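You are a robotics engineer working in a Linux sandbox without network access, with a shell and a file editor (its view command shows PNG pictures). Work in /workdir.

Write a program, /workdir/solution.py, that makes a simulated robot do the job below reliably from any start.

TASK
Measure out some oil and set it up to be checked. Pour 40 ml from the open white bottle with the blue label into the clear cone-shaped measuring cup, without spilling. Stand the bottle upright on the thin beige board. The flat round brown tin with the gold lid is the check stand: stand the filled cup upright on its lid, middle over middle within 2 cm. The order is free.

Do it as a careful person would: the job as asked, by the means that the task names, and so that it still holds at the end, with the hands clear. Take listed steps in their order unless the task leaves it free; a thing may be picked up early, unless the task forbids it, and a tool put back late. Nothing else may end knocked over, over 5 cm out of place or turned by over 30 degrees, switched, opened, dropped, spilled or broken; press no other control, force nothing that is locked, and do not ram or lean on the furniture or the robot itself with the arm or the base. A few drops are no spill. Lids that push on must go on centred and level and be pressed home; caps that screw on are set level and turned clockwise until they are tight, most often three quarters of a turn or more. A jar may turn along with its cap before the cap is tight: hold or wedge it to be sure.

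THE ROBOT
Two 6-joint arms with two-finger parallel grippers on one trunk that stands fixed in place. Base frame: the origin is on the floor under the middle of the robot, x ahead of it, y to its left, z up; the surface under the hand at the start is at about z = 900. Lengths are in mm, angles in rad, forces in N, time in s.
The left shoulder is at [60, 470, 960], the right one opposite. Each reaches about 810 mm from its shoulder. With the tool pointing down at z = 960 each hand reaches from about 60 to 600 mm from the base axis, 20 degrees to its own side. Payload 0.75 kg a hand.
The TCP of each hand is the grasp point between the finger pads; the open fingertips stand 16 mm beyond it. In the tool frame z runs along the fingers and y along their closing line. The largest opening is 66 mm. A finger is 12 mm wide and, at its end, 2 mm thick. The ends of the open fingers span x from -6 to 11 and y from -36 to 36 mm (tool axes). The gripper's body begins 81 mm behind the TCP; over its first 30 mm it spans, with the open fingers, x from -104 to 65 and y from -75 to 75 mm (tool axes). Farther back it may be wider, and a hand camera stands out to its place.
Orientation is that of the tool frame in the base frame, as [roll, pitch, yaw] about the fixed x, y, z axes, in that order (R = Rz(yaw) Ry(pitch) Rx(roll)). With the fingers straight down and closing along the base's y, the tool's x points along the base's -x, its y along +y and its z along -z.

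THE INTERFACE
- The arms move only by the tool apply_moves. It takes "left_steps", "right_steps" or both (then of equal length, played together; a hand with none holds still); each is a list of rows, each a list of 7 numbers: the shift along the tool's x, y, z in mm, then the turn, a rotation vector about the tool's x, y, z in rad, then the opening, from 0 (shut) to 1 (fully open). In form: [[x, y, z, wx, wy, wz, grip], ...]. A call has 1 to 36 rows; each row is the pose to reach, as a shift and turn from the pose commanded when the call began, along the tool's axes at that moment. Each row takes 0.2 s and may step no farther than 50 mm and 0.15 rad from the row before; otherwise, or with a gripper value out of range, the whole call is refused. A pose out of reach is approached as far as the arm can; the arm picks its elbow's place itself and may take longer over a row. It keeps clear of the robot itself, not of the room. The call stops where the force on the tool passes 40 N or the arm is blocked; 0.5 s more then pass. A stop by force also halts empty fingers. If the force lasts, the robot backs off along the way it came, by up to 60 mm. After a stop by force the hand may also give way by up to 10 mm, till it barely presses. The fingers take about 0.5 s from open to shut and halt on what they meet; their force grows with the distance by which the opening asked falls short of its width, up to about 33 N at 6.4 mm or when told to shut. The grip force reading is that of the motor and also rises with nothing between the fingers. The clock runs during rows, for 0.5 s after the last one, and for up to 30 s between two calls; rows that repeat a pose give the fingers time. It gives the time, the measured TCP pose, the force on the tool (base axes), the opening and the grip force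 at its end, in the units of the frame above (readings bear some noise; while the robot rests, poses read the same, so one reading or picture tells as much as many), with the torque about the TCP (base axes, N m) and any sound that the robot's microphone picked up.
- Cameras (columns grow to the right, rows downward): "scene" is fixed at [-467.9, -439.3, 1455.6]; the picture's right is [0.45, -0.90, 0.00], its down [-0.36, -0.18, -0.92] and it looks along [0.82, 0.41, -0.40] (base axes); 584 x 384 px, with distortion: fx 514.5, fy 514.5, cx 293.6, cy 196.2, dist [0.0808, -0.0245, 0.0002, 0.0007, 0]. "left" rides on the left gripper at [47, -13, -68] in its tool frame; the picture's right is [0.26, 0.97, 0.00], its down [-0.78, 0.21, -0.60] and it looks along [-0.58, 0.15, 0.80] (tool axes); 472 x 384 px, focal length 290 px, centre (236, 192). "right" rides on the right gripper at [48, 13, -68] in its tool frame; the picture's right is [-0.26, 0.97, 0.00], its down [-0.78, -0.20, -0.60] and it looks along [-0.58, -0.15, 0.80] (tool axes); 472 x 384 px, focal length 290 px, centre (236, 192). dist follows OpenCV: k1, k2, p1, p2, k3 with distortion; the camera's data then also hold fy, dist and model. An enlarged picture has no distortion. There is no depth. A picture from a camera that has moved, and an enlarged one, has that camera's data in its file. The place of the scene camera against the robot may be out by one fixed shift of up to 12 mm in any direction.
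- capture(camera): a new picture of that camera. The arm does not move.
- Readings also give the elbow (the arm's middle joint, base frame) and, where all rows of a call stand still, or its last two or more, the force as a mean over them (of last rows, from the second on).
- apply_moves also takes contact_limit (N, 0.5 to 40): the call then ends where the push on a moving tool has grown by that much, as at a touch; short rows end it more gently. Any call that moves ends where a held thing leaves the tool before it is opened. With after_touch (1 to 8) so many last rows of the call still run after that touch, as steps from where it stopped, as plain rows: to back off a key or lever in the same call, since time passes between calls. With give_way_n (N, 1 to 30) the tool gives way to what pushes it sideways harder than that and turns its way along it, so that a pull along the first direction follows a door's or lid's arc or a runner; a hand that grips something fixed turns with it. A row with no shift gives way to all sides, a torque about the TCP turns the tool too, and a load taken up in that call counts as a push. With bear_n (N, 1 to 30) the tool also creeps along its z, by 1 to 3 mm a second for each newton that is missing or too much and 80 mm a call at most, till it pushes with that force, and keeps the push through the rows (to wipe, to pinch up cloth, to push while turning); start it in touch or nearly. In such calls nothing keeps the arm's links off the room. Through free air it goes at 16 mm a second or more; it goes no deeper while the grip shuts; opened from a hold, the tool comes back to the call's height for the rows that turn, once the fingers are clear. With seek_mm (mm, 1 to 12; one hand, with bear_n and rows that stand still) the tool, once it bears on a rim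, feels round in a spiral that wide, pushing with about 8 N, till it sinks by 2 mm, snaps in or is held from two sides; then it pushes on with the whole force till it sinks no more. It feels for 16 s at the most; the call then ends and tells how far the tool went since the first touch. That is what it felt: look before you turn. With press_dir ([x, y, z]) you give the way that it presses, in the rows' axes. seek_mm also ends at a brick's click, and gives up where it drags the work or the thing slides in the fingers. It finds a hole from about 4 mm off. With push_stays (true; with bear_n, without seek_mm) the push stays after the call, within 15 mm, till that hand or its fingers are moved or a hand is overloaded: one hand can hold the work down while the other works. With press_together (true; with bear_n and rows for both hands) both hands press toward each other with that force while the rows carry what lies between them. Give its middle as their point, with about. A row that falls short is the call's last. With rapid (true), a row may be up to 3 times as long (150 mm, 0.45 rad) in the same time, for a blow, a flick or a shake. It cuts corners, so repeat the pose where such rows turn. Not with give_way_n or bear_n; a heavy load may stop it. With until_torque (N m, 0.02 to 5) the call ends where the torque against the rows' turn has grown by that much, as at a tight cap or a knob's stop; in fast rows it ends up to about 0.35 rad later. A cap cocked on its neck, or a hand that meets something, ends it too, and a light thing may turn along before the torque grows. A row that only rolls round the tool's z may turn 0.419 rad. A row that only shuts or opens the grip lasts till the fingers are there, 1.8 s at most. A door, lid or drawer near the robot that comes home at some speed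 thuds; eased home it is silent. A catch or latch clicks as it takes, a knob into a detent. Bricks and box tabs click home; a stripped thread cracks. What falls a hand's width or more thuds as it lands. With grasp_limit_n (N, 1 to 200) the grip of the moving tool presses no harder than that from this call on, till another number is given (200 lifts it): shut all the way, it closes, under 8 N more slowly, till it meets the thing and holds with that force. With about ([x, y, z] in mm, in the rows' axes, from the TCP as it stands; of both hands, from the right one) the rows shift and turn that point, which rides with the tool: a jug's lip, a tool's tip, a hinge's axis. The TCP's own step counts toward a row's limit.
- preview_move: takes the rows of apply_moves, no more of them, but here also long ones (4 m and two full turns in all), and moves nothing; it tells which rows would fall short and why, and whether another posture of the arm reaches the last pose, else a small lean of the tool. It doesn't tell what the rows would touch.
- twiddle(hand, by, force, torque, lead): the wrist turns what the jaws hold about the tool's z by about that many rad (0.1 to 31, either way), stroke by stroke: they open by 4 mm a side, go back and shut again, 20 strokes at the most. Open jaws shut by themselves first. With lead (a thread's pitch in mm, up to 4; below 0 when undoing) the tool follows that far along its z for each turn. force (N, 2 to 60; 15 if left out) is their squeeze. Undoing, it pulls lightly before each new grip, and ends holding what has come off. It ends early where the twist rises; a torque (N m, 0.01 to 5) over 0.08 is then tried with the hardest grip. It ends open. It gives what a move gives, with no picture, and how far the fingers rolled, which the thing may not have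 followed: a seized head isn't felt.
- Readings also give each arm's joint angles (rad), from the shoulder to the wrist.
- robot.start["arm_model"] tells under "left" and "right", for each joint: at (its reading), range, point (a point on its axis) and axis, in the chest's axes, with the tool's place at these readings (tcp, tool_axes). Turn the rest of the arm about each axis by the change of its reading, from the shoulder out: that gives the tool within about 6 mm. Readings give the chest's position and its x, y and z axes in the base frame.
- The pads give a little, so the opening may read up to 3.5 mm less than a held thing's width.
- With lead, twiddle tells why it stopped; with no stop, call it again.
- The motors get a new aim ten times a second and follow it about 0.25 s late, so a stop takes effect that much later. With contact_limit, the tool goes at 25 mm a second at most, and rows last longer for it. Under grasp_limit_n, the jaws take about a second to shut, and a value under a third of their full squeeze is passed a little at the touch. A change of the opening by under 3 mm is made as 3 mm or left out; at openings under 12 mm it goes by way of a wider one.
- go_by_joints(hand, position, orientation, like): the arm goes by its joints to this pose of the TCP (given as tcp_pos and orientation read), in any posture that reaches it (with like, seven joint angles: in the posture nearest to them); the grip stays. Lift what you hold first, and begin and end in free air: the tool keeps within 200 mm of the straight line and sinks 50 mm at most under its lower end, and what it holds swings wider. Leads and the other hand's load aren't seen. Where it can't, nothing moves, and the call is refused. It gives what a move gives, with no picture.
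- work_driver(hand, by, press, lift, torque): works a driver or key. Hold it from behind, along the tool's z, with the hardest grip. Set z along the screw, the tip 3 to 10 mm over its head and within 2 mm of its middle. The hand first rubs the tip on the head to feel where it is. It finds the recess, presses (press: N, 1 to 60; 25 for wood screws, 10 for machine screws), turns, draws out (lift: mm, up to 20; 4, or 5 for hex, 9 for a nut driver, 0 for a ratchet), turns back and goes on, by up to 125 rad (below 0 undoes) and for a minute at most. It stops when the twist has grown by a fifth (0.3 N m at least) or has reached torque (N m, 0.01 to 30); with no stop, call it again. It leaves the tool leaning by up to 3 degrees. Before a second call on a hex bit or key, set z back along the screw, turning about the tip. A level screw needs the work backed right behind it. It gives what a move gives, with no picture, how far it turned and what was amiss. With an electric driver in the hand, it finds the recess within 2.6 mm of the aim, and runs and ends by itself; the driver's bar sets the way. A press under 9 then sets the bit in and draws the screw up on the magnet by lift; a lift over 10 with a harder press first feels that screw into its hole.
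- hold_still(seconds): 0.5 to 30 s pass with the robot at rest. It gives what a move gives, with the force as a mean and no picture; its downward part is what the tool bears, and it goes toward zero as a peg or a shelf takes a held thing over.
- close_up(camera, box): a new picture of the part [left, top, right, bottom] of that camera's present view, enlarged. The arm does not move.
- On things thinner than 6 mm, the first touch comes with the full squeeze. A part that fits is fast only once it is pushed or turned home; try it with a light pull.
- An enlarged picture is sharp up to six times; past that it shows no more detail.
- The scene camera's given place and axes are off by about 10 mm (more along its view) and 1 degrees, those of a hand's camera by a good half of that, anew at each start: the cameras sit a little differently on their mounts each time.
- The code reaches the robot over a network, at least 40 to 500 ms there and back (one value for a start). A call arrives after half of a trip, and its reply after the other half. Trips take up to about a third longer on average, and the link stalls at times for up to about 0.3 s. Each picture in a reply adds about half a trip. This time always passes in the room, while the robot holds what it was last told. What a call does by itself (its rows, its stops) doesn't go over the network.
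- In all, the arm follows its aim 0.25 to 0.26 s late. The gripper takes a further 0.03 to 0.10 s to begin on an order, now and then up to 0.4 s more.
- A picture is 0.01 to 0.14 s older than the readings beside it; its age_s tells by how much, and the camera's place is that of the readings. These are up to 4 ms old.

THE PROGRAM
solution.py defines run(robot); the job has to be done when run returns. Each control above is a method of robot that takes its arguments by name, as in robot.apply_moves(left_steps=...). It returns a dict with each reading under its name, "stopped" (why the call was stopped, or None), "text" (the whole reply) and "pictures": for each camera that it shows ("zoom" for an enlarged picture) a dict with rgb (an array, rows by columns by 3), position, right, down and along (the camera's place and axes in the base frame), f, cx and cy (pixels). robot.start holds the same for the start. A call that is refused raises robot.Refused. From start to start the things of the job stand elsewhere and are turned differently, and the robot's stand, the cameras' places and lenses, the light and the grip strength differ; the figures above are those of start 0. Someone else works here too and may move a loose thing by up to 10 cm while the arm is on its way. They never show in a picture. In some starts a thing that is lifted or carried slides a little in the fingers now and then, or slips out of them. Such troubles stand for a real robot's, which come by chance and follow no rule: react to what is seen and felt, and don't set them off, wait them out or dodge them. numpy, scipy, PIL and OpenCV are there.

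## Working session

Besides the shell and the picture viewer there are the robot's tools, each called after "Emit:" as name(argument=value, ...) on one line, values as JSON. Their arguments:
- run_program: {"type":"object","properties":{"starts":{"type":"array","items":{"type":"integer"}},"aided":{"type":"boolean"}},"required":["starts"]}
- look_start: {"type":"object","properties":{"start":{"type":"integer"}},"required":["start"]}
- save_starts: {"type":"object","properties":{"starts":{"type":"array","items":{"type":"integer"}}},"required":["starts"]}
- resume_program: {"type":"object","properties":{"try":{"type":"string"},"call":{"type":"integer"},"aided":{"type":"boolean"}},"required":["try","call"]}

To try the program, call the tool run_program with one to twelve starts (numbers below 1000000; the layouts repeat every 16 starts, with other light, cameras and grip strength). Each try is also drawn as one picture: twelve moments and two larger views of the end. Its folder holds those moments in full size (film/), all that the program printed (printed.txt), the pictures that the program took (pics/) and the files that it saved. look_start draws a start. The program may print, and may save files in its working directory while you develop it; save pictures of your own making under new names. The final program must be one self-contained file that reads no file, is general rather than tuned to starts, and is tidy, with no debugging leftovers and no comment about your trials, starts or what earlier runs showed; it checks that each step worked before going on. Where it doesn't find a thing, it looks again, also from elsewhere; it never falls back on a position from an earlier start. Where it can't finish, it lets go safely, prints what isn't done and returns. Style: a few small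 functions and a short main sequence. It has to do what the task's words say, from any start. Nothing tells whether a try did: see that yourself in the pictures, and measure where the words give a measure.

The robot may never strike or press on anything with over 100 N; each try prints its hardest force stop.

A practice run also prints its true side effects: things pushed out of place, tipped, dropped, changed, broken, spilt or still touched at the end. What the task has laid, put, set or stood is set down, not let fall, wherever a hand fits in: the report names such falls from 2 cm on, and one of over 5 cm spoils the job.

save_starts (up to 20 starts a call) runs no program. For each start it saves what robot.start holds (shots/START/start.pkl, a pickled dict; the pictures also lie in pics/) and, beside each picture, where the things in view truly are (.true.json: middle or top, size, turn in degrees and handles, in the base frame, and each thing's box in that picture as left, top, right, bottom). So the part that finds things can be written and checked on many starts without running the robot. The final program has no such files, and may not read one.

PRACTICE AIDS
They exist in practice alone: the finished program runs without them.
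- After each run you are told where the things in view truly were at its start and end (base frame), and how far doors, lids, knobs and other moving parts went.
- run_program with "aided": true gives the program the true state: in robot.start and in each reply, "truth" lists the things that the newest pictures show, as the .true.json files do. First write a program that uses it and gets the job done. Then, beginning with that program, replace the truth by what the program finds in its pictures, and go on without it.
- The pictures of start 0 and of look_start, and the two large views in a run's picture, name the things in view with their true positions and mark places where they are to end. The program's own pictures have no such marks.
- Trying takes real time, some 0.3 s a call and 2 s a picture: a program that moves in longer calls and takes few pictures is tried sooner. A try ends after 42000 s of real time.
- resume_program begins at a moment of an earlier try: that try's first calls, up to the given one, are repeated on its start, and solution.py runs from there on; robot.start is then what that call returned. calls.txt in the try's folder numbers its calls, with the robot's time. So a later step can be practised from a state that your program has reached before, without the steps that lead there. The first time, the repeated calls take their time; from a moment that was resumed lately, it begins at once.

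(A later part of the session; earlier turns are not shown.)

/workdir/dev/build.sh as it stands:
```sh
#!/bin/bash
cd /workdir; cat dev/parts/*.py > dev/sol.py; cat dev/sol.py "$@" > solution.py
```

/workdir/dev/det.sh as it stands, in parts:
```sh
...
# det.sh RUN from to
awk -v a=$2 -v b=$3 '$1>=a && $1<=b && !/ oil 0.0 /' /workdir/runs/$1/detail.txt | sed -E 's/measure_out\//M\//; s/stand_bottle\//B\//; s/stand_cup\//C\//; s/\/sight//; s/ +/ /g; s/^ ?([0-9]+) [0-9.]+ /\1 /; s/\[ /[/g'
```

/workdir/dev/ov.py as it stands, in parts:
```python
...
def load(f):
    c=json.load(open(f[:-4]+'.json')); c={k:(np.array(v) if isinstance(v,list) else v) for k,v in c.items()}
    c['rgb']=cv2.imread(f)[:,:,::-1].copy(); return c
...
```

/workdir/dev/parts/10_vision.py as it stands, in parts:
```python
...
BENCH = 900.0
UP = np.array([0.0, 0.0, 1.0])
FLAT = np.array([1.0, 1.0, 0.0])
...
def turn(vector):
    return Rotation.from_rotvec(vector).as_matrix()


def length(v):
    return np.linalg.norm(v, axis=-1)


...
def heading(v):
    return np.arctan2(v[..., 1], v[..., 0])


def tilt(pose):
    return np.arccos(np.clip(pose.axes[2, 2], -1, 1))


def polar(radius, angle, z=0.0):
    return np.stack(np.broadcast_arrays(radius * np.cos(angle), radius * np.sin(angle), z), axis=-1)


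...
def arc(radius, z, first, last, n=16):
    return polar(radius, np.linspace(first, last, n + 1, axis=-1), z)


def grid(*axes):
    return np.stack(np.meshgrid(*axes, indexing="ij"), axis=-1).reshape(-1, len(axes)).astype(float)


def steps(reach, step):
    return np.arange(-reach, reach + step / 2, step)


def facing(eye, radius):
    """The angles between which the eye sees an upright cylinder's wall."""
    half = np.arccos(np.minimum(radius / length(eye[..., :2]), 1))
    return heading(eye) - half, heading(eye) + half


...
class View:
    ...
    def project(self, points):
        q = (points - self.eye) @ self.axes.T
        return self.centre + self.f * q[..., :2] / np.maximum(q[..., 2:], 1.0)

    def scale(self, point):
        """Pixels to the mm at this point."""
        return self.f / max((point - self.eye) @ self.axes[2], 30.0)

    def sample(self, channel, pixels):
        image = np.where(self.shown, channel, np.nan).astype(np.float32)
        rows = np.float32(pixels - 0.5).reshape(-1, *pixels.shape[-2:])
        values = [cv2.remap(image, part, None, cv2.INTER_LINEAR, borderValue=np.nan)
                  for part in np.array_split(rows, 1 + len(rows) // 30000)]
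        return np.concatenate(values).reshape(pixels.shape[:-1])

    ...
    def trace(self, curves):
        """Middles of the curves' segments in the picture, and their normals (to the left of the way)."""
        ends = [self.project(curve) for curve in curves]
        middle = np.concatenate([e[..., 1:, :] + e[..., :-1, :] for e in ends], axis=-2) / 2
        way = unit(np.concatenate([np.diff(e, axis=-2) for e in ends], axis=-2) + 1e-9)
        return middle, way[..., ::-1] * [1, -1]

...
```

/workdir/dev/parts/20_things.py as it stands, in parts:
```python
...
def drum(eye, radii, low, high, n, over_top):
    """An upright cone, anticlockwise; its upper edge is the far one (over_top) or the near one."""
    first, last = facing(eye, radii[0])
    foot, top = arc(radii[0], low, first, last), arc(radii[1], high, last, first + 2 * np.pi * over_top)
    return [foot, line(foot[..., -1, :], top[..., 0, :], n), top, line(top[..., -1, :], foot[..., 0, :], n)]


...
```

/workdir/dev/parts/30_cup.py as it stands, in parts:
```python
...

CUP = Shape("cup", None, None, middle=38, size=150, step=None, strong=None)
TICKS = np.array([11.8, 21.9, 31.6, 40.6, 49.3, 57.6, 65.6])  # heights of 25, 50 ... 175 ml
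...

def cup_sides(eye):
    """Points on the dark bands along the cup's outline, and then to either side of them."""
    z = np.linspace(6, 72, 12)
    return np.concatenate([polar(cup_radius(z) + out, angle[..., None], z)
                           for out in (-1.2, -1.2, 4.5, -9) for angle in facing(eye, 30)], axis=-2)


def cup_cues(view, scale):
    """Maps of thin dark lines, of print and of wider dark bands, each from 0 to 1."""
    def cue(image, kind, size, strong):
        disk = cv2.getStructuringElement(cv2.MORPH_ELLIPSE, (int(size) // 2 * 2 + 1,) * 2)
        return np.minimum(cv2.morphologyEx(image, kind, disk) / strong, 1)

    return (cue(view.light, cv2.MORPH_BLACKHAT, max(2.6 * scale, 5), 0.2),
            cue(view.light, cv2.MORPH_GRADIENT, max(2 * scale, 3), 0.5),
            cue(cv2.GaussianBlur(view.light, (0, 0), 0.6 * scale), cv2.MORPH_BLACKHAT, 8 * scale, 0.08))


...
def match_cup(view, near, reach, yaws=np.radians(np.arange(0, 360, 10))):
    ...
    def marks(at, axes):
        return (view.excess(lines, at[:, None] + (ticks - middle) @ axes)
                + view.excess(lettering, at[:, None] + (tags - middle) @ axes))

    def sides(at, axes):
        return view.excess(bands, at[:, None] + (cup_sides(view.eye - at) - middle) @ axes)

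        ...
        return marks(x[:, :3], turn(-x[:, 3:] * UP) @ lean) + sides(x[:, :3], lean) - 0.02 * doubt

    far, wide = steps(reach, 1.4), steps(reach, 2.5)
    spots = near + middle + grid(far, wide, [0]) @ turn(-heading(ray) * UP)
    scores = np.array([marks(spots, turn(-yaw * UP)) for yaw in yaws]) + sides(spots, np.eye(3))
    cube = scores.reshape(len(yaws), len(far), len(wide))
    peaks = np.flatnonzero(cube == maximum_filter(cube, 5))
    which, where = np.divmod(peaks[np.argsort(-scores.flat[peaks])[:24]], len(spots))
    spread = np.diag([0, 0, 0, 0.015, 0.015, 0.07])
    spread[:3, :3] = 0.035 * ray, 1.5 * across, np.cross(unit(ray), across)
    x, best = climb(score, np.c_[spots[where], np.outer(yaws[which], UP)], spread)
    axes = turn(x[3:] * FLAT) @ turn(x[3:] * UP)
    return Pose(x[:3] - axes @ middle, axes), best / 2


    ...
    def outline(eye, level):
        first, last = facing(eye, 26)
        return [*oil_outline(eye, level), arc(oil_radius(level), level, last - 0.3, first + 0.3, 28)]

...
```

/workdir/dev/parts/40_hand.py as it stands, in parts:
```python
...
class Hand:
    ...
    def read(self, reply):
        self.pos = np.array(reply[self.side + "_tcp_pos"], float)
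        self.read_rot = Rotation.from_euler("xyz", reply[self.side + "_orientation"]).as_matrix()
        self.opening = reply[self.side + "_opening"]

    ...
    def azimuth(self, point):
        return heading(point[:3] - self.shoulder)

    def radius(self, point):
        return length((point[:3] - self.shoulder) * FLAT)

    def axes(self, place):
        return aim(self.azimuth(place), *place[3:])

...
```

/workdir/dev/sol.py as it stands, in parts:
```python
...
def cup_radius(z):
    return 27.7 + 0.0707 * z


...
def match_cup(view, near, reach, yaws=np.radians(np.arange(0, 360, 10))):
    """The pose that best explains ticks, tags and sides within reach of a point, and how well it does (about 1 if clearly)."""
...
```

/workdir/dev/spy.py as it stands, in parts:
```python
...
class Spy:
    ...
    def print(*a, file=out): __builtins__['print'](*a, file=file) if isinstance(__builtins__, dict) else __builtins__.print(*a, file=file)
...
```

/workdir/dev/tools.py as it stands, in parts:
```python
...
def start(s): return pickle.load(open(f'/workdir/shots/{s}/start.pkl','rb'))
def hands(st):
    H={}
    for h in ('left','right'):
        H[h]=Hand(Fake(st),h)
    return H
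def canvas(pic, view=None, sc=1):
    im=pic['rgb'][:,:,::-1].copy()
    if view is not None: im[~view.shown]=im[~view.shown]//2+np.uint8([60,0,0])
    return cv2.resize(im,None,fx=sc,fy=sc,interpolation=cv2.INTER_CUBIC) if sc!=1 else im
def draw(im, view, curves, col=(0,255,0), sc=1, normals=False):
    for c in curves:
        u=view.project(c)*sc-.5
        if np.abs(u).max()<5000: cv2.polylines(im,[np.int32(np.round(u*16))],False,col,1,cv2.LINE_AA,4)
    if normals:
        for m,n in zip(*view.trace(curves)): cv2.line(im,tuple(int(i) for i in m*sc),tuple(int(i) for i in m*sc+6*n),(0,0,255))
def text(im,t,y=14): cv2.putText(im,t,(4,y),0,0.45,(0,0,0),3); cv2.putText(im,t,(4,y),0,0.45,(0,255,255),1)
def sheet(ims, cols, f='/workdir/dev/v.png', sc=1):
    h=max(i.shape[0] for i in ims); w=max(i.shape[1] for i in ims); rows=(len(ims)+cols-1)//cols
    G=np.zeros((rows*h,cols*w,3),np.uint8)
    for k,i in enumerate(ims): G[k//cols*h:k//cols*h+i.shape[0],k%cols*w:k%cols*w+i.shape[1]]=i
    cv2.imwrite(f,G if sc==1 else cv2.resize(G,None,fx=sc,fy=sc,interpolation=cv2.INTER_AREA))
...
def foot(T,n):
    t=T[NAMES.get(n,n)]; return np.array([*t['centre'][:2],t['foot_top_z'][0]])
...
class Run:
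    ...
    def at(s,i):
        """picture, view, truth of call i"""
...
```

View /workdir/dev/v2.png

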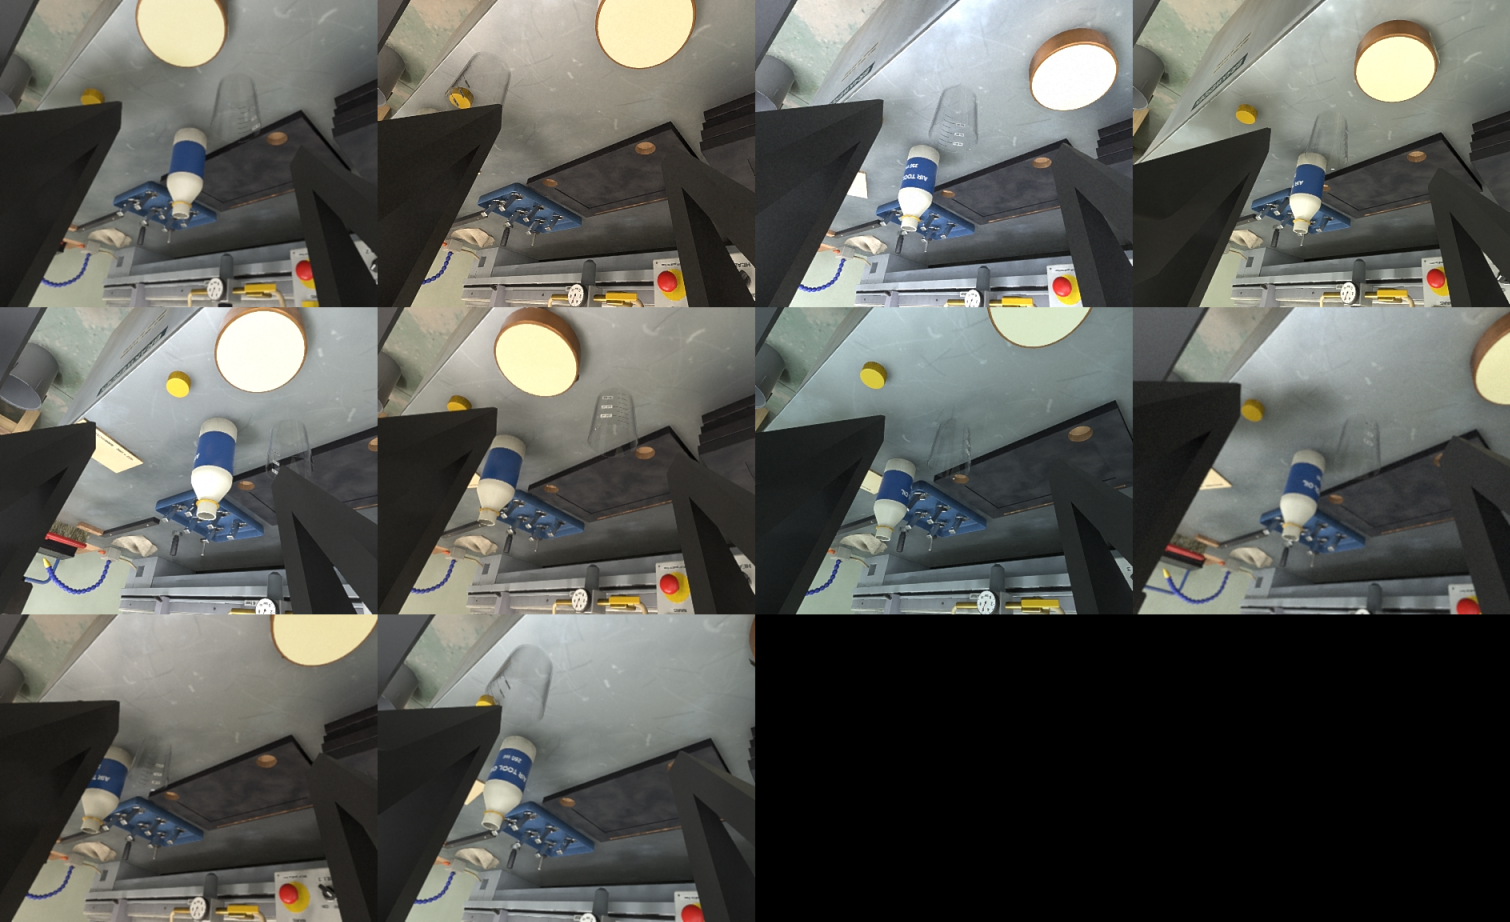

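```bash
cd /workdir/dev; cat > t.py <<'E'
from tools import *
import pickle
np.set_printoptions(precision=0,linewidth=200)
D=[]
for s in (3,13,25,26,27,28,30,31,39,34):
    R=Run(f'018_start{s}'); idx=[i for i,e in enumerate(R.log) if e['call']=='close_up'][-3:]
    pic,v,T=R.at(idx[2]); c=foot(T,'cup'); p,sc=match_cup(v,c,30)
    D.append((s,v,p))
off=np.arange(-8,8.1,1.0); print('off ',off)
def prof(v,curve,p):
    m,n=v.trace([p.foot+curve@p.axes.T]); sc=v.scale(p.foot)
    P=v.sample(v.light,m[:,None]+n[:,None]*off[:,None]*sc); P=P-P[:,-3:].mean(1,keepdims=True)
    return 100*np.nanmedian(P,0)
for k,name in enumerate(['foot','side1','farrim','side2','nearrim']):
    print(name)
    for s,v,p in D:
        eye=(v.eye-p.foot)@p.axes
        cs=drum(eye,(cup_radius(0),cup_radius(75)),0,75,16,True); f,l=facing(eye,33); cs.append(arc(33,75,l,f))
        print(f'{s:4d}',-prof(v,cs[k],p)*-1)
E
python t.py
```

```text
off  [-8. -7. -6. -5. -4. -3. -2. -1.  0.  1.  2.  3.  4.  5.  6.  7.  8.]
foot
   3 [ 8.  7.  7.  7.  7.  7.  7.  6.  2.  1. -1. -1. -1. -1. -0.  0.  0.]
  13 [12. 12. 11. 11. 11. 10. 10.  4.  3.  1.  0.  0.  1.  0.  0.  0. -0.]
  25 [ 9.  9.  9.  9.  9.  8.  9.  7.  3.  1. -0. -4. -4. -1. -0.  0.  0.]
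  26 [ 7.  7.  6.  6.  7.  6.  5.  1. -0. -2. -2. -1. -1. -1. -0.  0.  0.]
  27 [ 7.  6.  6.  6.  6.  5.  4.  1.  0. -1. -3. -2. -1. -0. -0.  0.  0.]
  28 [11. 11. 10. 10. 11. 10.  8.  8.  6.  1.  2.  1.  1.  1.  1.  0. -1.]
  30 [10. 11. 11. 10.  9.  8.  8.  7.  4.  2. -0. -0. -1.  0.  0. -0. -0.]
  31 [ 9.  9.  9.  8.  8.  8.  9.  9.  6.  3.  1.  0.  2.  1. -1.  0.  0.]
  39 [13. 12. 12. 11. 10. 10.  8.  7.  7.  6.  3.  2.  2.  0. -0. -0.  0.]
  34 [10. 11. 11. 10.  9.  9.  9.  9.  6.  4.  3. -0. -0. -0. -0.  0.  0.]
side1
   3 [  9.  10.  10.  10.  10.  10.  10.  10.  -1.  -7. -16. -18. -14.  -7.  -3.   0.   2.]
  13 [ 16.  16.  14.  14.  12.  12.  13.   7.  -6. -15. -22. -19. -12.  -6.  -2.   1.   1.]
  25 [  7.   7.   8.   8.   8.   8.   9.   9.  -3. -10. -22. -23. -17.  -9.  -2.   1.   1.]
  26 [  9.   8.   9.   9.   9.   9.   6.  -2.  -9. -19. -17. -13.  -9.  -4.  -1.   0.   1.]
  27 [ 9.  9.  8.  9.  9.  8.  9.  4.  9. -2. -5. -5. -2.  1.  1. -0. -1.]
  28 [  7.   6.   6.   7.   7.   7.   7.   6.  -5.  -8. -19. -21. -15.  -8.  -3.   0.   2.]
  30 [  7.   7.   6.   6.   6.   6.   3.  -5.  -9. -16. -17. -12.  -5.  -2.  -1.   0.   1.]
  31 [ -0.   1.   1.   1.   1.   2.   2.   1.  -5. -12. -17. -14.  -9.  -4.  -2.   0.   2.]
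  39 [11.  8.  7.  5.  4.  2.  2.  1. -1.  1.  1.  9.  9.  3. -2. -0.  2.]
  34 [ 18.  18.  18.  17.  17.  17.  16.  15.   2.  -7. -17. -22. -15.  -8.  -2.   1.   2.]
farrim
   3 [30. 30. 28. 26. 24. 23. 22. 17. 13. 20. 26.  5. -3. -5. -4. -0.  3.]
  13 [-1. -1. -1. -0. -1. -2. -1. -1. -0.  1.  2.  1.  1.  0. -0.  0. -0.]
  25 [-1. -1. -0. -1. -2. -0. -1. -1. -3. -3. -2. -4. -2. -1. -1.  0.  1.]
  26 [-75. -76. -76. -76. -70. -68. -68. -69. -30. -10.   0.   0.   1.   0.   0.  -0.   0.]
  27 [ 0. -1. -2. -1. -2. -2. -1. -1.  1.  4. 11.  5.  3.  1.  1.  0. -1.]
  28 [ 1. -0.  1.  1.  2.  3.  3.  3. -0.  5.  5.  1.  2.  1.  0.  0. -1.]
  30 [-10. -12. -11. -10. -10. -10.  -9. -13.  -9.  -7.  -6.  -3.   0.   0.  -0.   0.  -0.]
  31 [ 4.  2. -3. -6. -9. -6. -6. -8. -3. -4. -4. -2. -2. -1. -2.  1.  1.]
  39 [-40. -38. -39. -51. -72. -34. -21. -10.   1.   2.  -4.  -2.  -3.  -4.  -1.   0.   1.]
  34 [ 3.  3.  4.  4.  3.  3.  3.  4.  4.  4.  4.  2.  2.  3.  0.  0. -0.]
side2
   3 [  3.   3.   3.   3.   3.   3.   4.  -1.  -8. -14. -20. -16. -10.  -6.  -2.   1.   1.]
  13 [  7.   6.   6.   6.   7.   6.   6.   6.  -8. -11. -19. -17.  -9.  -3.  -0.  -0.   0.]
  25 [  8.   9.   9.   8.   8.   7.   8.   8. -11. -12. -22. -19. -12.  -6.  -2.  -0.   2.]
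  26 [  7.   7.   7.   7.   6.   6.   8.   8.  -3. -10. -16. -12.  -8.  -3.  -1.  -0.   1.]
  27 [-13. -11. -12. -10. -10. -10. -10. -14.  -7. -11. -17. -10.  -7.  -2.  -1.   0.   0.]
  28 [  6.   6.   6.   6.   5.   5.   5.   5.  -8.  -7. -18. -15. -11.  -5.  -1.   0.   0.]
  30 [ -1.  -2.  -2.  -2.  -2.  -2.  -1.  -2.  -8.  -7.  -1. -10.   7.   1.   1.   0.  -0.]
  31 [  9.  10.  10.  10.  11.  11.  11.  11.  -1.  -9. -18. -16. -11.  -6.  -3.   1.   2.]
  39 [ 11.  11.  10.   9.  10.   6.   3.  -7. -13. -12.  -7.  -1.   1.   1.   0.   0.  -1.]
  34 [  8.   8.   8.   8.   8.   8.   8.   8.  -4.  -9. -22. -23. -15.  -7.  -2.   1.   2.]
nearrim
   3 [-4. -3. -2. -2. -2. -3. -3. -3. -2. -1.  2. -1. -2. -2. -1.  0. -0.]
  13 [-7. -6. -4. -6. -2. -5. -3. -3. -2. -0. -4. -3. -2. -2. -1.  0.  0.]
  25 [-2. -1. -1. -1. -3. -2. -1. -2.  1.  2. -0.  0.  0. -0.  0.  0. -0.]
  26 [-2. -1. -2. -2. -0. -1.  1. -1.  0.  2.  2.  1. -1. -0.  0.  0. -0.]
  27 [-39. -33. -25. -18. -12.  -8. -16. -20. -16. -13. -11.  -6.  -4.  -2.  -1.   0.   1.]
  28 [-2. -2. -0. -0.  1.  0. -0. -2.  1. -2. -2. -1. -1. -1. -0. -0.  0.]
  30 [-5. -3. -2. -2.  1.  2.  2.  3.  2.  2. -1. -2. -1.  0. -0. -0.  0.]
  31 [-6. -6. -6. -5. -5. -5. -5. -5. -5. -3. -3. -2. -2. -0.  0. -0.  0.]
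  39 [12.  8.  6.  1.  5.  5.  4.  4.  4. -1. -3. -1. -1. -0. -0. -0. -1.]
  34 [ 0.  1.  2.  3.  1.  1.  1. -0. -1.  1.  3.  1.  0.  0. -0. -0.  0.]
```

```bash
cd /workdir/dev; cp parts/30_cup.py 30_cup_old.py; python - <<'E'
import re
s=open('parts/30_cup.py').read()
a=s.index('def cup_sides'); b=s.index('def cup_cues')
s=s[:a]+'''def cup_outline(eye, inward):
    """Points along the cup's two sides and then round its foot, this far inside its outline."""
    first, last = facing(eye, 30)
    z = np.linspace(6, 72, 12)
    sides = [polar(cup_radius(z) - inward, angle[..., None], z) for angle in (first, last)]
    return np.concatenate([*sides, arc(cup_radius(0) - inward, inward / 2, first + 0.3, last - 0.3, 15)], axis=-2)


'''+s[b:]
a=s.index('    def sides(at'); b=s.index('    spread = np.diag')
s=s[:a]+'''    def glass(at, axes):
        outside, band, inside = (view.project(at[:, None] + (cup_outline(view.eye - at, inward) - middle) @ axes)
                                 for inward in (-3, 2.2, 8))
        dark = view.sample(bands, band) - (view.sample(bands, outside) + view.sample(bands, inside)) / 2
        shade = (view.sample(view.light, outside) - view.sample(view.light, inside)) / 0.09
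        return np.nan_to_num(dark[:, :24]).mean(axis=1) + np.nan_to_num(2 * shade / (1 + shade ** 4) ** 0.75 / 1.2).mean(axis=1)

    def score(x):
        lean = turn(x[:, 3:] * FLAT).swapaxes(1, 2)
        doubt = ((x[:, 2] - near[2] - CUP.middle) / 15) ** 2 + (length(x[:, 3:5]) / 0.04) ** 2
        return marks(x[:, :3], turn(-x[:, 3:] * UP) @ lean) + glass(x[:, :3], lean) - 0.02 * doubt

    far, wide = steps(reach, 1.4), steps(reach, 2.5)
    spots = near + middle + grid(far, wide, [0]) @ turn(-heading(ray) * UP)
    scores = np.tile(glass(spots, np.eye(3)), (len(yaws), 1))
    likely = np.argsort(-scores[0])[:1500]
    scores[:, likely] += [marks(spots[likely], turn(-yaw * UP)) for yaw in yaws]
    cube = scores.reshape(len(yaws), len(far), len(wide))
    peaks = np.flatnonzero(cube == maximum_filter(cube, 5))
    which, where = np.divmod(peaks[np.argsort(-scores.flat[peaks])[:24]], len(spots))
'''+s[b:]
s=s.replace('best / 2','best / 3')
open('parts/30_cup.py','w').write(s)
E
./build.sh spy.py 2>/dev/null; ./build.sh dev/spy.py; cat > cupeval.py <<'E'
from tools import *
import copy
np.set_printoptions(precision=1)
ims=[]
for s in (3,13,25,26,27,28,30,31,39,34):
    R=Run(f'018_start{s}'); al=[i for i,e in enumerate(R.log) if e['call']=='close_up']; idx=al[-3:]
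    out=[]
    for k,i in enumerate(idx):
        pic,v,T=R.at(i); c=foot(T,'cup'); t0=time.time()
        near,reach=[(np.array([400,0,BENCH]),150),(c,45),(c,30)][k]
        p,sc=match_cup(v,near,reach); yaw=np.degrees(heading(p.axes[:,0])); dt=time.time()-t0
        if k==2:
            im=canvas(pic); draw(im,v,[p.foot+arc(cup_radius(z),z,0,2*np.pi,40)@p.axes.T for z in (0,75)]); ims.append(im[:,44:428])
        # hide the cup
        m=np.zeros(v.shown.shape,np.uint8); cv2.fillConvexPoly(m,cv2.convexHull(np.int32(v.project(c+np.vstack([arc(40,0,0,6.28),arc(45,80,0,6.28)])))),1)
        v.shown=v.shown&(m==0); f=match_cup(v,near,150 if k==0 else 120)[1] if k<2 else 0
        out.append(f"{sc:.2f}/{f:.2f} {p.foot-c} {(yaw-T['measuring cup']['yaw']+92+180)%360-180:.0f} t{np.degrees(tilt(p)):.1f}")
    print(s,' | '.join(out))
print(dt)
sheet(ims,5,sc=.8)
E
python cupeval.py
```

```text
3 0.61/0.31 [ 18.4   3.  -28.8] -15 t0.8 | 0.70/0.30 [ 0.3 14.6  5.9] -8 t0.8 | 0.87/0.00 [ 0.2 14.9  6. ] -10 t2.7
13 0.64/0.37 [-6.7  0.2  1. ] 5 t0.8 | 0.71/0.30 [-7.8  7.6  7.5] 0 t0.0 | 0.81/0.00 [-5.6  3.   4.4] -2 t1.7
25 0.85/0.33 [-0.2  7.1  1.4] -3 t0.2 | 1.08/0.29 [-0.   7.8  0.2] 0 t1.2 | 1.22/0.00 [-0.   6.8 -0.3] -0 t1.3
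26 0.61/0.35 [-1.  -3.  -7.6] 6 t0.7 | 0.67/0.30 [-2.1  1.6  3.2] -9 t0.6 | 0.74/0.00 [-2.8  2.4  3.7] -2 t1.2
27 0.45/0.34 [ 4.3 -2.3 -4.4] 116 t2.8 | 0.70/0.33 [-2.4  0.6  4. ] -1 t0.6 | 0.85/0.00 [-3.9  1.8  6.1] -1 t1.1
28 0.73/0.34 [-1.6 -9.3  1. ] -4 t0.5 | 0.88/0.31 [-3.1 -5.   3.7] 1 t0.9 | 1.11/0.00 [-2.8 -3.6  5.2] 2 t0.9
30 0.50/0.34 [ -0.1 -11.9 -12.9] -103 t2.1 | 0.57/0.29 [  2.6  -8.9 -12. ] -6 t1.1 | 0.70/0.00 [  0.8  -6.3 -10.2] -6 t2.5
31 0.56/0.29 [15.9  3.4 -9.2] -39 t0.6 | 0.60/0.28 [ 7.1  1.7 -3.1] -1 t1.8 | 0.75/0.00 [4.2 3.2 0.3] 1 t1.7
39 0.38/0.36 [-42.1   3.8  -6.5] -62 t0.7 | 0.63/0.26 [-2.1  3.7 -2.1] -5 t1.3 | 0.86/0.00 [-4.   4.6 -1.2] -1 t0.6
34 0.66/0.36 [3.3 2.3 1.5] -6 t1.3 | 0.68/0.25 [-2.3  5.5  4.8] -1 t0.4 | 0.79/0.00 [0.  0.5 1.1] -0 t1.0
0.6340641975402832
```

View /workdir/dev/v.png

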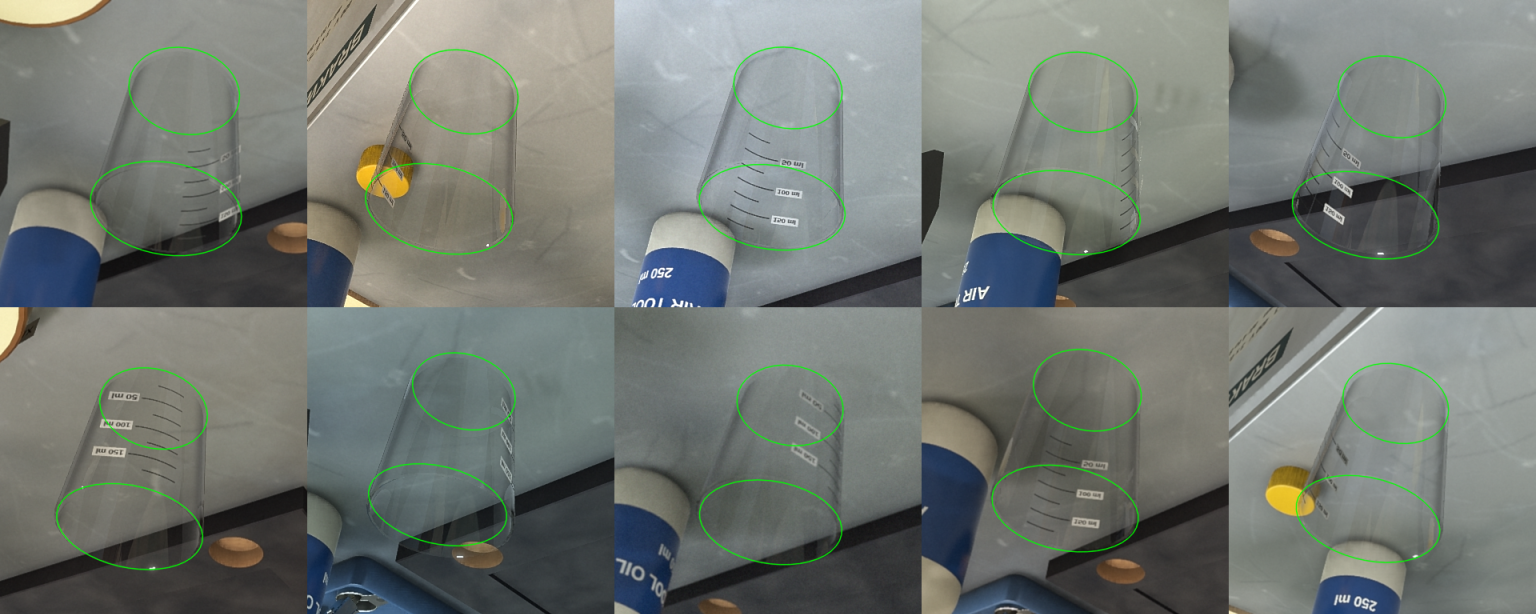

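```bash
cd /workdir/dev; sed -i 's|CUP.middle) / 15) \*\* 2|CUP.middle) / 9) ** 2|; s/middle=38, size=150/middle=38, size=115/' parts/30_cup.py; ./build.sh dev/spy.py; for r in 016_start0 017_start1; do grep -E "stand_cup|stand_bottle" ../runs/$r/detail.txt | sed -E 's/stand_bottle\//B\//; s/stand_cup\//C\//; s/\/sight//; s/ +/ /g; s/^ ?([0-9]+) [0-9.]+ /\1 /; s/\[ /[/g'; echo; done; grep stand_cup ../runs/017_start2/detail.txt | cut -c1-130| head -12
```

```text
154 B/stand board 0.83 [351.8 -390.7 879.9] err [19.8 18.3 -20.1] tilt 2.4
155 B/stand/watch bottle 0.59 [340.8 -371.4 909.3] err [25.8 5.6 -15.7] tilt 2.1
158 B/stand board 0.83 [351.7 -389.9 879. ] err [19.7 19.1 -21. ] tilt 2.3
159 B/stand/watch bottle 0.62 [353.1 -389.1 907.8] err [27.1 5.9 -16.2] tilt 2.0
183 B/stand/watch bottle 0.55 [357.4 -379.7 888. ] err [26.4 8.3 -16. ] tilt 1.8
187 B/stand bottle 0.75 [353.1 -370. 890.6] err [19.1 18. -15.4] tilt 2.3
188 B/stand board 0.85 [351.3 -390.1 879.5] err [19.3 18.9 -20.5] tilt 2.2
191 C/find tin 0.17 [513.1 -139.2 893.8] err [148.1 -295.2 -6.2] tilt 0.4
193 C/find tin 0.72 [375. 178.1 886. ] err [10. 22.1 -14. ] tilt 1.6
195 C/find tin 0.98 [373. 173.9 887.1] err [8. 17.9 -12.9] tilt 3.0
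197 C tin 0.74 [369.2 165.6 891.6] err [4.2 9.6 -8.4] tilt 2.6
199 C/take/find cup 0.78 [411.1 -19.5 877.6] err [18.1 16.5 -22.4] tilt 0.2
201 C/take/find cup 0.62 [405.3 -24.7 881.2] err [12.3 11.3 -18.8] tilt 0.6
203 C/take cup 0.68 [397.8 -32.7 887.4] err [4.8 3.3 -12.6] tilt 0.9
205 C/take cup 0.33 [394.2 -30.7 891.2] err [1.2 5.3 -8.8] tilt 1.1
219 C/find tin 1.00 [376. 179.8 884.2] err [11. 23.8 -15.8] tilt 2.3
221 C/find tin 0.83 [373.5 173.8 887.5] err [8.5 17.8 -12.5] tilt 2.5
223 C tin 0.78 [369.2 165.4 891.4] err [4.2 9.4 -8.6] tilt 2.5
225 C/take/find cup 0.75 [410.4 -19.5 878.2] err [17.4 16.5 -21.8] tilt 0.2
227 C/take/find cup 0.68 [404.5 -23.8 882.1] err [11.5 12.2 -17.9] tilt 0.9
229 C/take cup 0.75 [397.4 -31.4 887.7] err [4.4 4.6 -12.3] tilt 0.5
231 C/take cup 0.38 [394.6 -30.5 891. ] err [1.6 5.5 -9. ] tilt 0.9
233 C/take cup 0.42 [394.2 -31.2 891.9] err [1.2 4.8 -8.1] tilt 1.4
239 C/take/check_hold cup 0.55 [393.6 -32.2 936.8] err [-0.4 5.8 -5.2] tilt 3.3
244 C/stand tin 0.76 [347.3 166. 900.2] err [-17.7 10. 0.2] tilt 3.9
245 C/stand/watch cup 0.55 [358.7 168.1 967.6] err [-11.3 4.1 2.6] tilt 10.4
248 C/stand tin 0.65 [346.1 164.3 900.7] err [-18.9 8.3 0.7] tilt 6.3
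249 C/stand/watch cup 0.50 [348. 164.5 967.3] err [-11. 3.5 4.3] tilt 9.3
283 C/stand/watch cup 0.42 [344.2 168.9 928.5] err [-13.8 6.9 0.5] tilt 2.0
287 C/stand cup 0.60 [344.6 168.8 930.4] err [-13.4 6.8 2.4] tilt 4.1
288 C/stand tin 0.63 [346.4 163.4 900.6] err [-18.6 7.4 0.6] tilt 6.4

208  165.5 stand_cup/find/sight tin 0.11 [ 505.7 -121.3  894. ] err [  88.7 -406.3   -6. ] tilt 0.5
210  167.2 stand_cup/find/sight tin 0.85 [427.5 306.  899.3] err [10.5 21.  -0.7] tilt 2.9
212  168.9 stand_cup/find/sight tin 0.96 [418.1 301.2 889.6] err [  1.1  16.2 -10.4] tilt 5.1
214  170.8 stand_cup/sight tin 0.91 [416.4 290.6 892.6] err [-0.6  5.6 -7.4] tilt 5.0
216  172.8 stand_cup/take/find/sight cup 1.00 [321.   20.2 873.9] err [ 25.    0.2 -26.1] tilt 1.7
218  174.3 stand_cup/take/find/sight cup 0.78 [311.6  23.8 880.3] err [ 15.6   3.8 -19.7] tilt 1.7
220  176.2 stand_cup/take/sight cup 0.55 [301.2  19.7 885.8] err [  5.2  -0.3 -14.2] tilt 0.9
223  178.5 stand_cup/take/sight cup 0.55 [299.2  19.4 890.3] err [ 3.2 -0.6 -9.7] tilt 1.6
225  180.0 stand_cup/take/sight cup 0.68 [301.3  17.4 891.3] err [ 2.3 -1.6 -8.7] tilt 2.6
232  187.6 stand_cup/take/check_hold cup 0.55 [304.4  18.8 935.9] err [-0.6 -0.2 -3.1] tilt 5.6
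237  197.6 stand_cup/stand/sight tin 0.76 [436.3 271.2 879.9] err [ 19.3 -13.8 -20.1] tilt 4.1
238  197.6 stand_cup/stand/watch cup 0.42 [433.9 279.3 947.2] err [ 14.9 -13.7 -12.8] tilt 1.3grep: ../runs/016_start0/detail.txt: No such file or directory
```

```bash
cd /workdir/dev; cat > t.py <<'E'
from tools import *
R=Run('017_start1'); ims=[]
for i in (158,183,201,231,239,249,283,287):
    pic,v,T=R.at(i); ims.append(canvas(pic)); y=np.uint8(np.clip(v.yellow*250+40,0,255)); 
    if i>200: ims.append(cv2.cvtColor(y,cv2.COLOR_GRAY2BGR))
    text(ims[-1],str(i))
sheet(ims,5,sc=.66)
E
python t.py
```

```text
(no output)
```

View /workdir/dev/v.png

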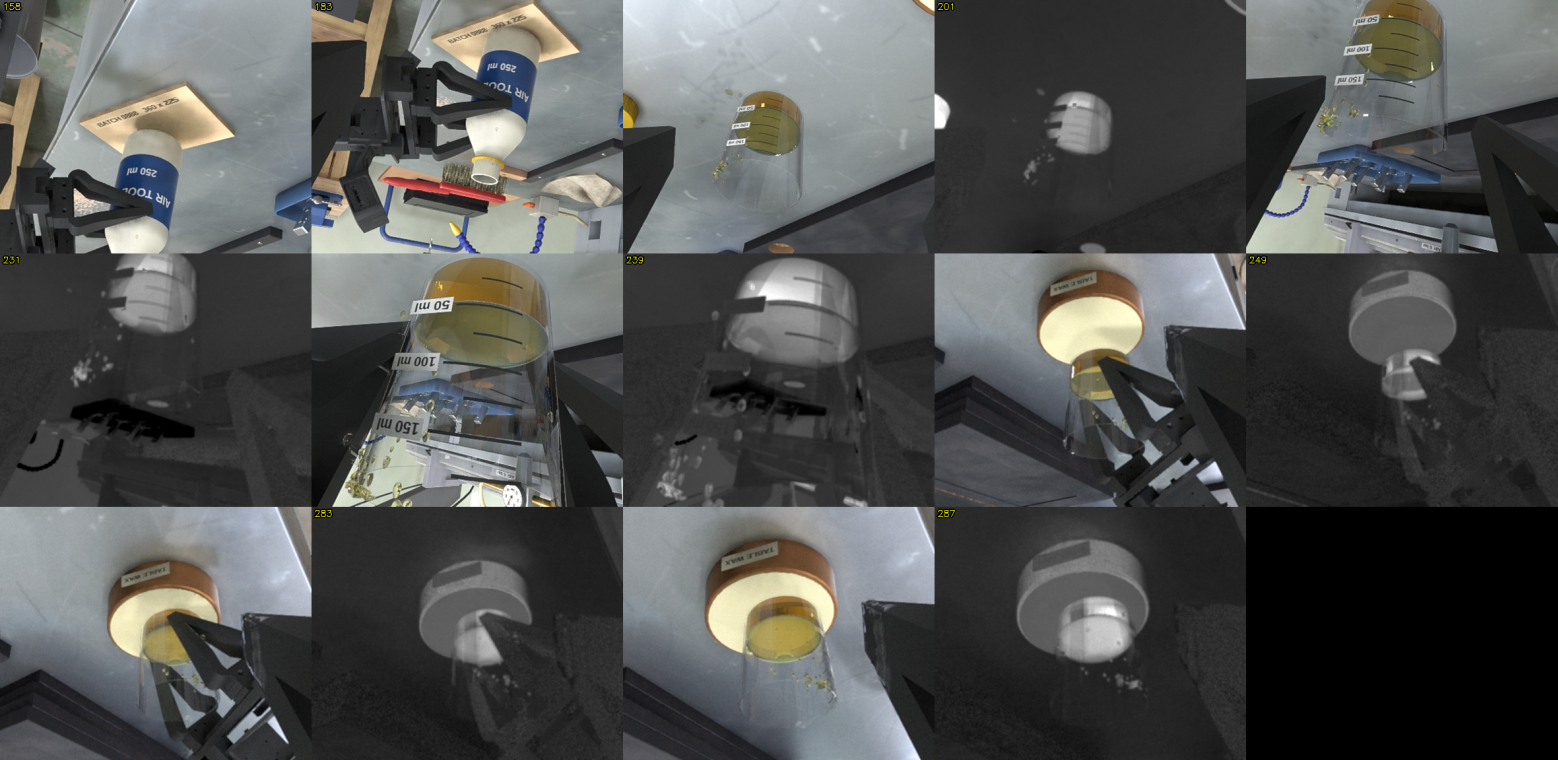

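```bash
cd /workdir/dev; cat > t.py <<'E'
from tools import *
np.set_printoptions(precision=0)
print('lay | from R: bottle r, cup (dr,lat left+), board(dr,lat) | from L: cup r, bottle(dr,lat), tin(dr,lat), cap')
for s in range(16):
    T={}
    for f in glob.glob(f'/workdir/shots/{s}/pics/*.true.json')+glob.glob(f'/workdir/shots/{s+16}/pics/*.true.json')+glob.glob(f'/workdir/shots/{s+32}/pics/*.true.json'):
        d=json.load(open(f)); d=d if isinstance(d,list) else d.get('things',d)
        for t in d: T.setdefault(t['name'],t)
    H=hands(start(s)); P={n:np.array(t['centre']) for n,t in T.items() if 'centre' in t}
    def rel(h,a,b):
        A=turn(-h.azimuth(P[a])*UP); return (A@(P[b]-P[a]))[:2] if b in P else None
    R,L=H['right'],H['left']; b,c='oil bottle','measuring cup'
    cap=[n for n in P if 'lid' in n or 'cap' in n]
    print(s,'|',round(R.radius(P[b])),rel(R,b,c),rel(R,b,'batch board'),'|',round(L.radius(P[c])),rel(L,c,b),rel(L,c,'wax tin'),rel(L,c,cap[0]) if cap else '', P[b][:2],P[c][:2])
print(list(P))
E
python t.py
```

```text
lay | from R: bottle r, cup (dr,lat left+), board(dr,lat) | from L: cup r, bottle(dr,lat), tin(dr,lat), cap
0 | 475 [97. 78.] [-236.  -80.] | 656 [ 80. -95.] [-240.   55.] [ -34. -173.] [ 431. -173.] [458. -52.]
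1 | 495 [ 43. 100.] [-252. -137.] | 606 [105. -27.] [-176.   82.] [  27. -129.] [ 428. -139.] [393. -36.]
2 | 486 [ 35. 159.] [-168. -176.] | 508 [161.  21.] [-178.  230.] [ 90. -43.] [ 389. -113.] [296.  20.]
3 | 565 [ 66. 127.] [-288.  -63.] | 552 [129. -61.] [-94. -80.] [  55. -221.] [468. -79.] [428.  58.]
4 | 474 [ 90. 100.] [-139.  -58.] | 636 [103. -86.] [-157.   77.] [ -11. -165.] [ 431. -175.] [439. -41.]
5 | 488 [139.  34.] [-126. -138.] | 683 [  30. -140.] [-212.  -15.] [ -42. -185.] [ 432. -154.] [516. -38.]
6 | 493 [-17. 179.] [-249. -178.] | 539 [166.  68.] [-171.  171.] [105. -41.] [ 425. -138.] [292. -17.]
7 | 441 [77. 54.] [-114.  -87.] | 676 [ 63. -70.] [-292.  121.] [ -41. -122.] [ 400. -190.] [425. -99.]
8 | 500 [88. 39.] [-191. -177.] | 602 [ 54. -79.] [-167.    1.] [  20. -174.] [396. -99.] [426.  -8.]
9 | 532 [ 43. 155.] [-183. -187.] | 570 [157. -36.] [-97. 124.] [  84. -131.] [ 470. -131.] [404.  16.]
10 | 562 [ 12. 128.] [-199. -144.] | 635 [127. -17.] [-146.   56.] [  17. -141.] [ 516. -141.] [451. -30.]
11 | 619 [111.   7.] [-232.  -82.] | 593 [   6. -111.] [-144.  -64.] [ -84. -166.] [455.   6.] [520.  96.]
12 | 472 [170. 141.] [-150. -165.] | 552 [ 139. -172.] [ -65. -107.] [  50. -236.] [ 408. -151.] [438.  68.]
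13 | 342 [124. 125.] [ -39. -141.] | 573 [161. -72.] [-165.  137.] [ 72. -32.] [ 301. -227.] [299. -51.]
14 | 500 [ 79. 144.] [-91. -78.] | 623 [139. -87.] [-232.   42.] [ -82. -124.] [ 467. -180.] [448. -17.]
15 | 528 [85. 98.] [-273. -127.] | 576 [104. -77.] [-155.  144.] [   0. -168.] [ 437. -101.] [429.  28.]
['oil bottle', 'measuring cup', 'batch board', 'wax tin', 'lid', 'hinge arm', 'cup hinge', 'door panel', 'second boring head']
```

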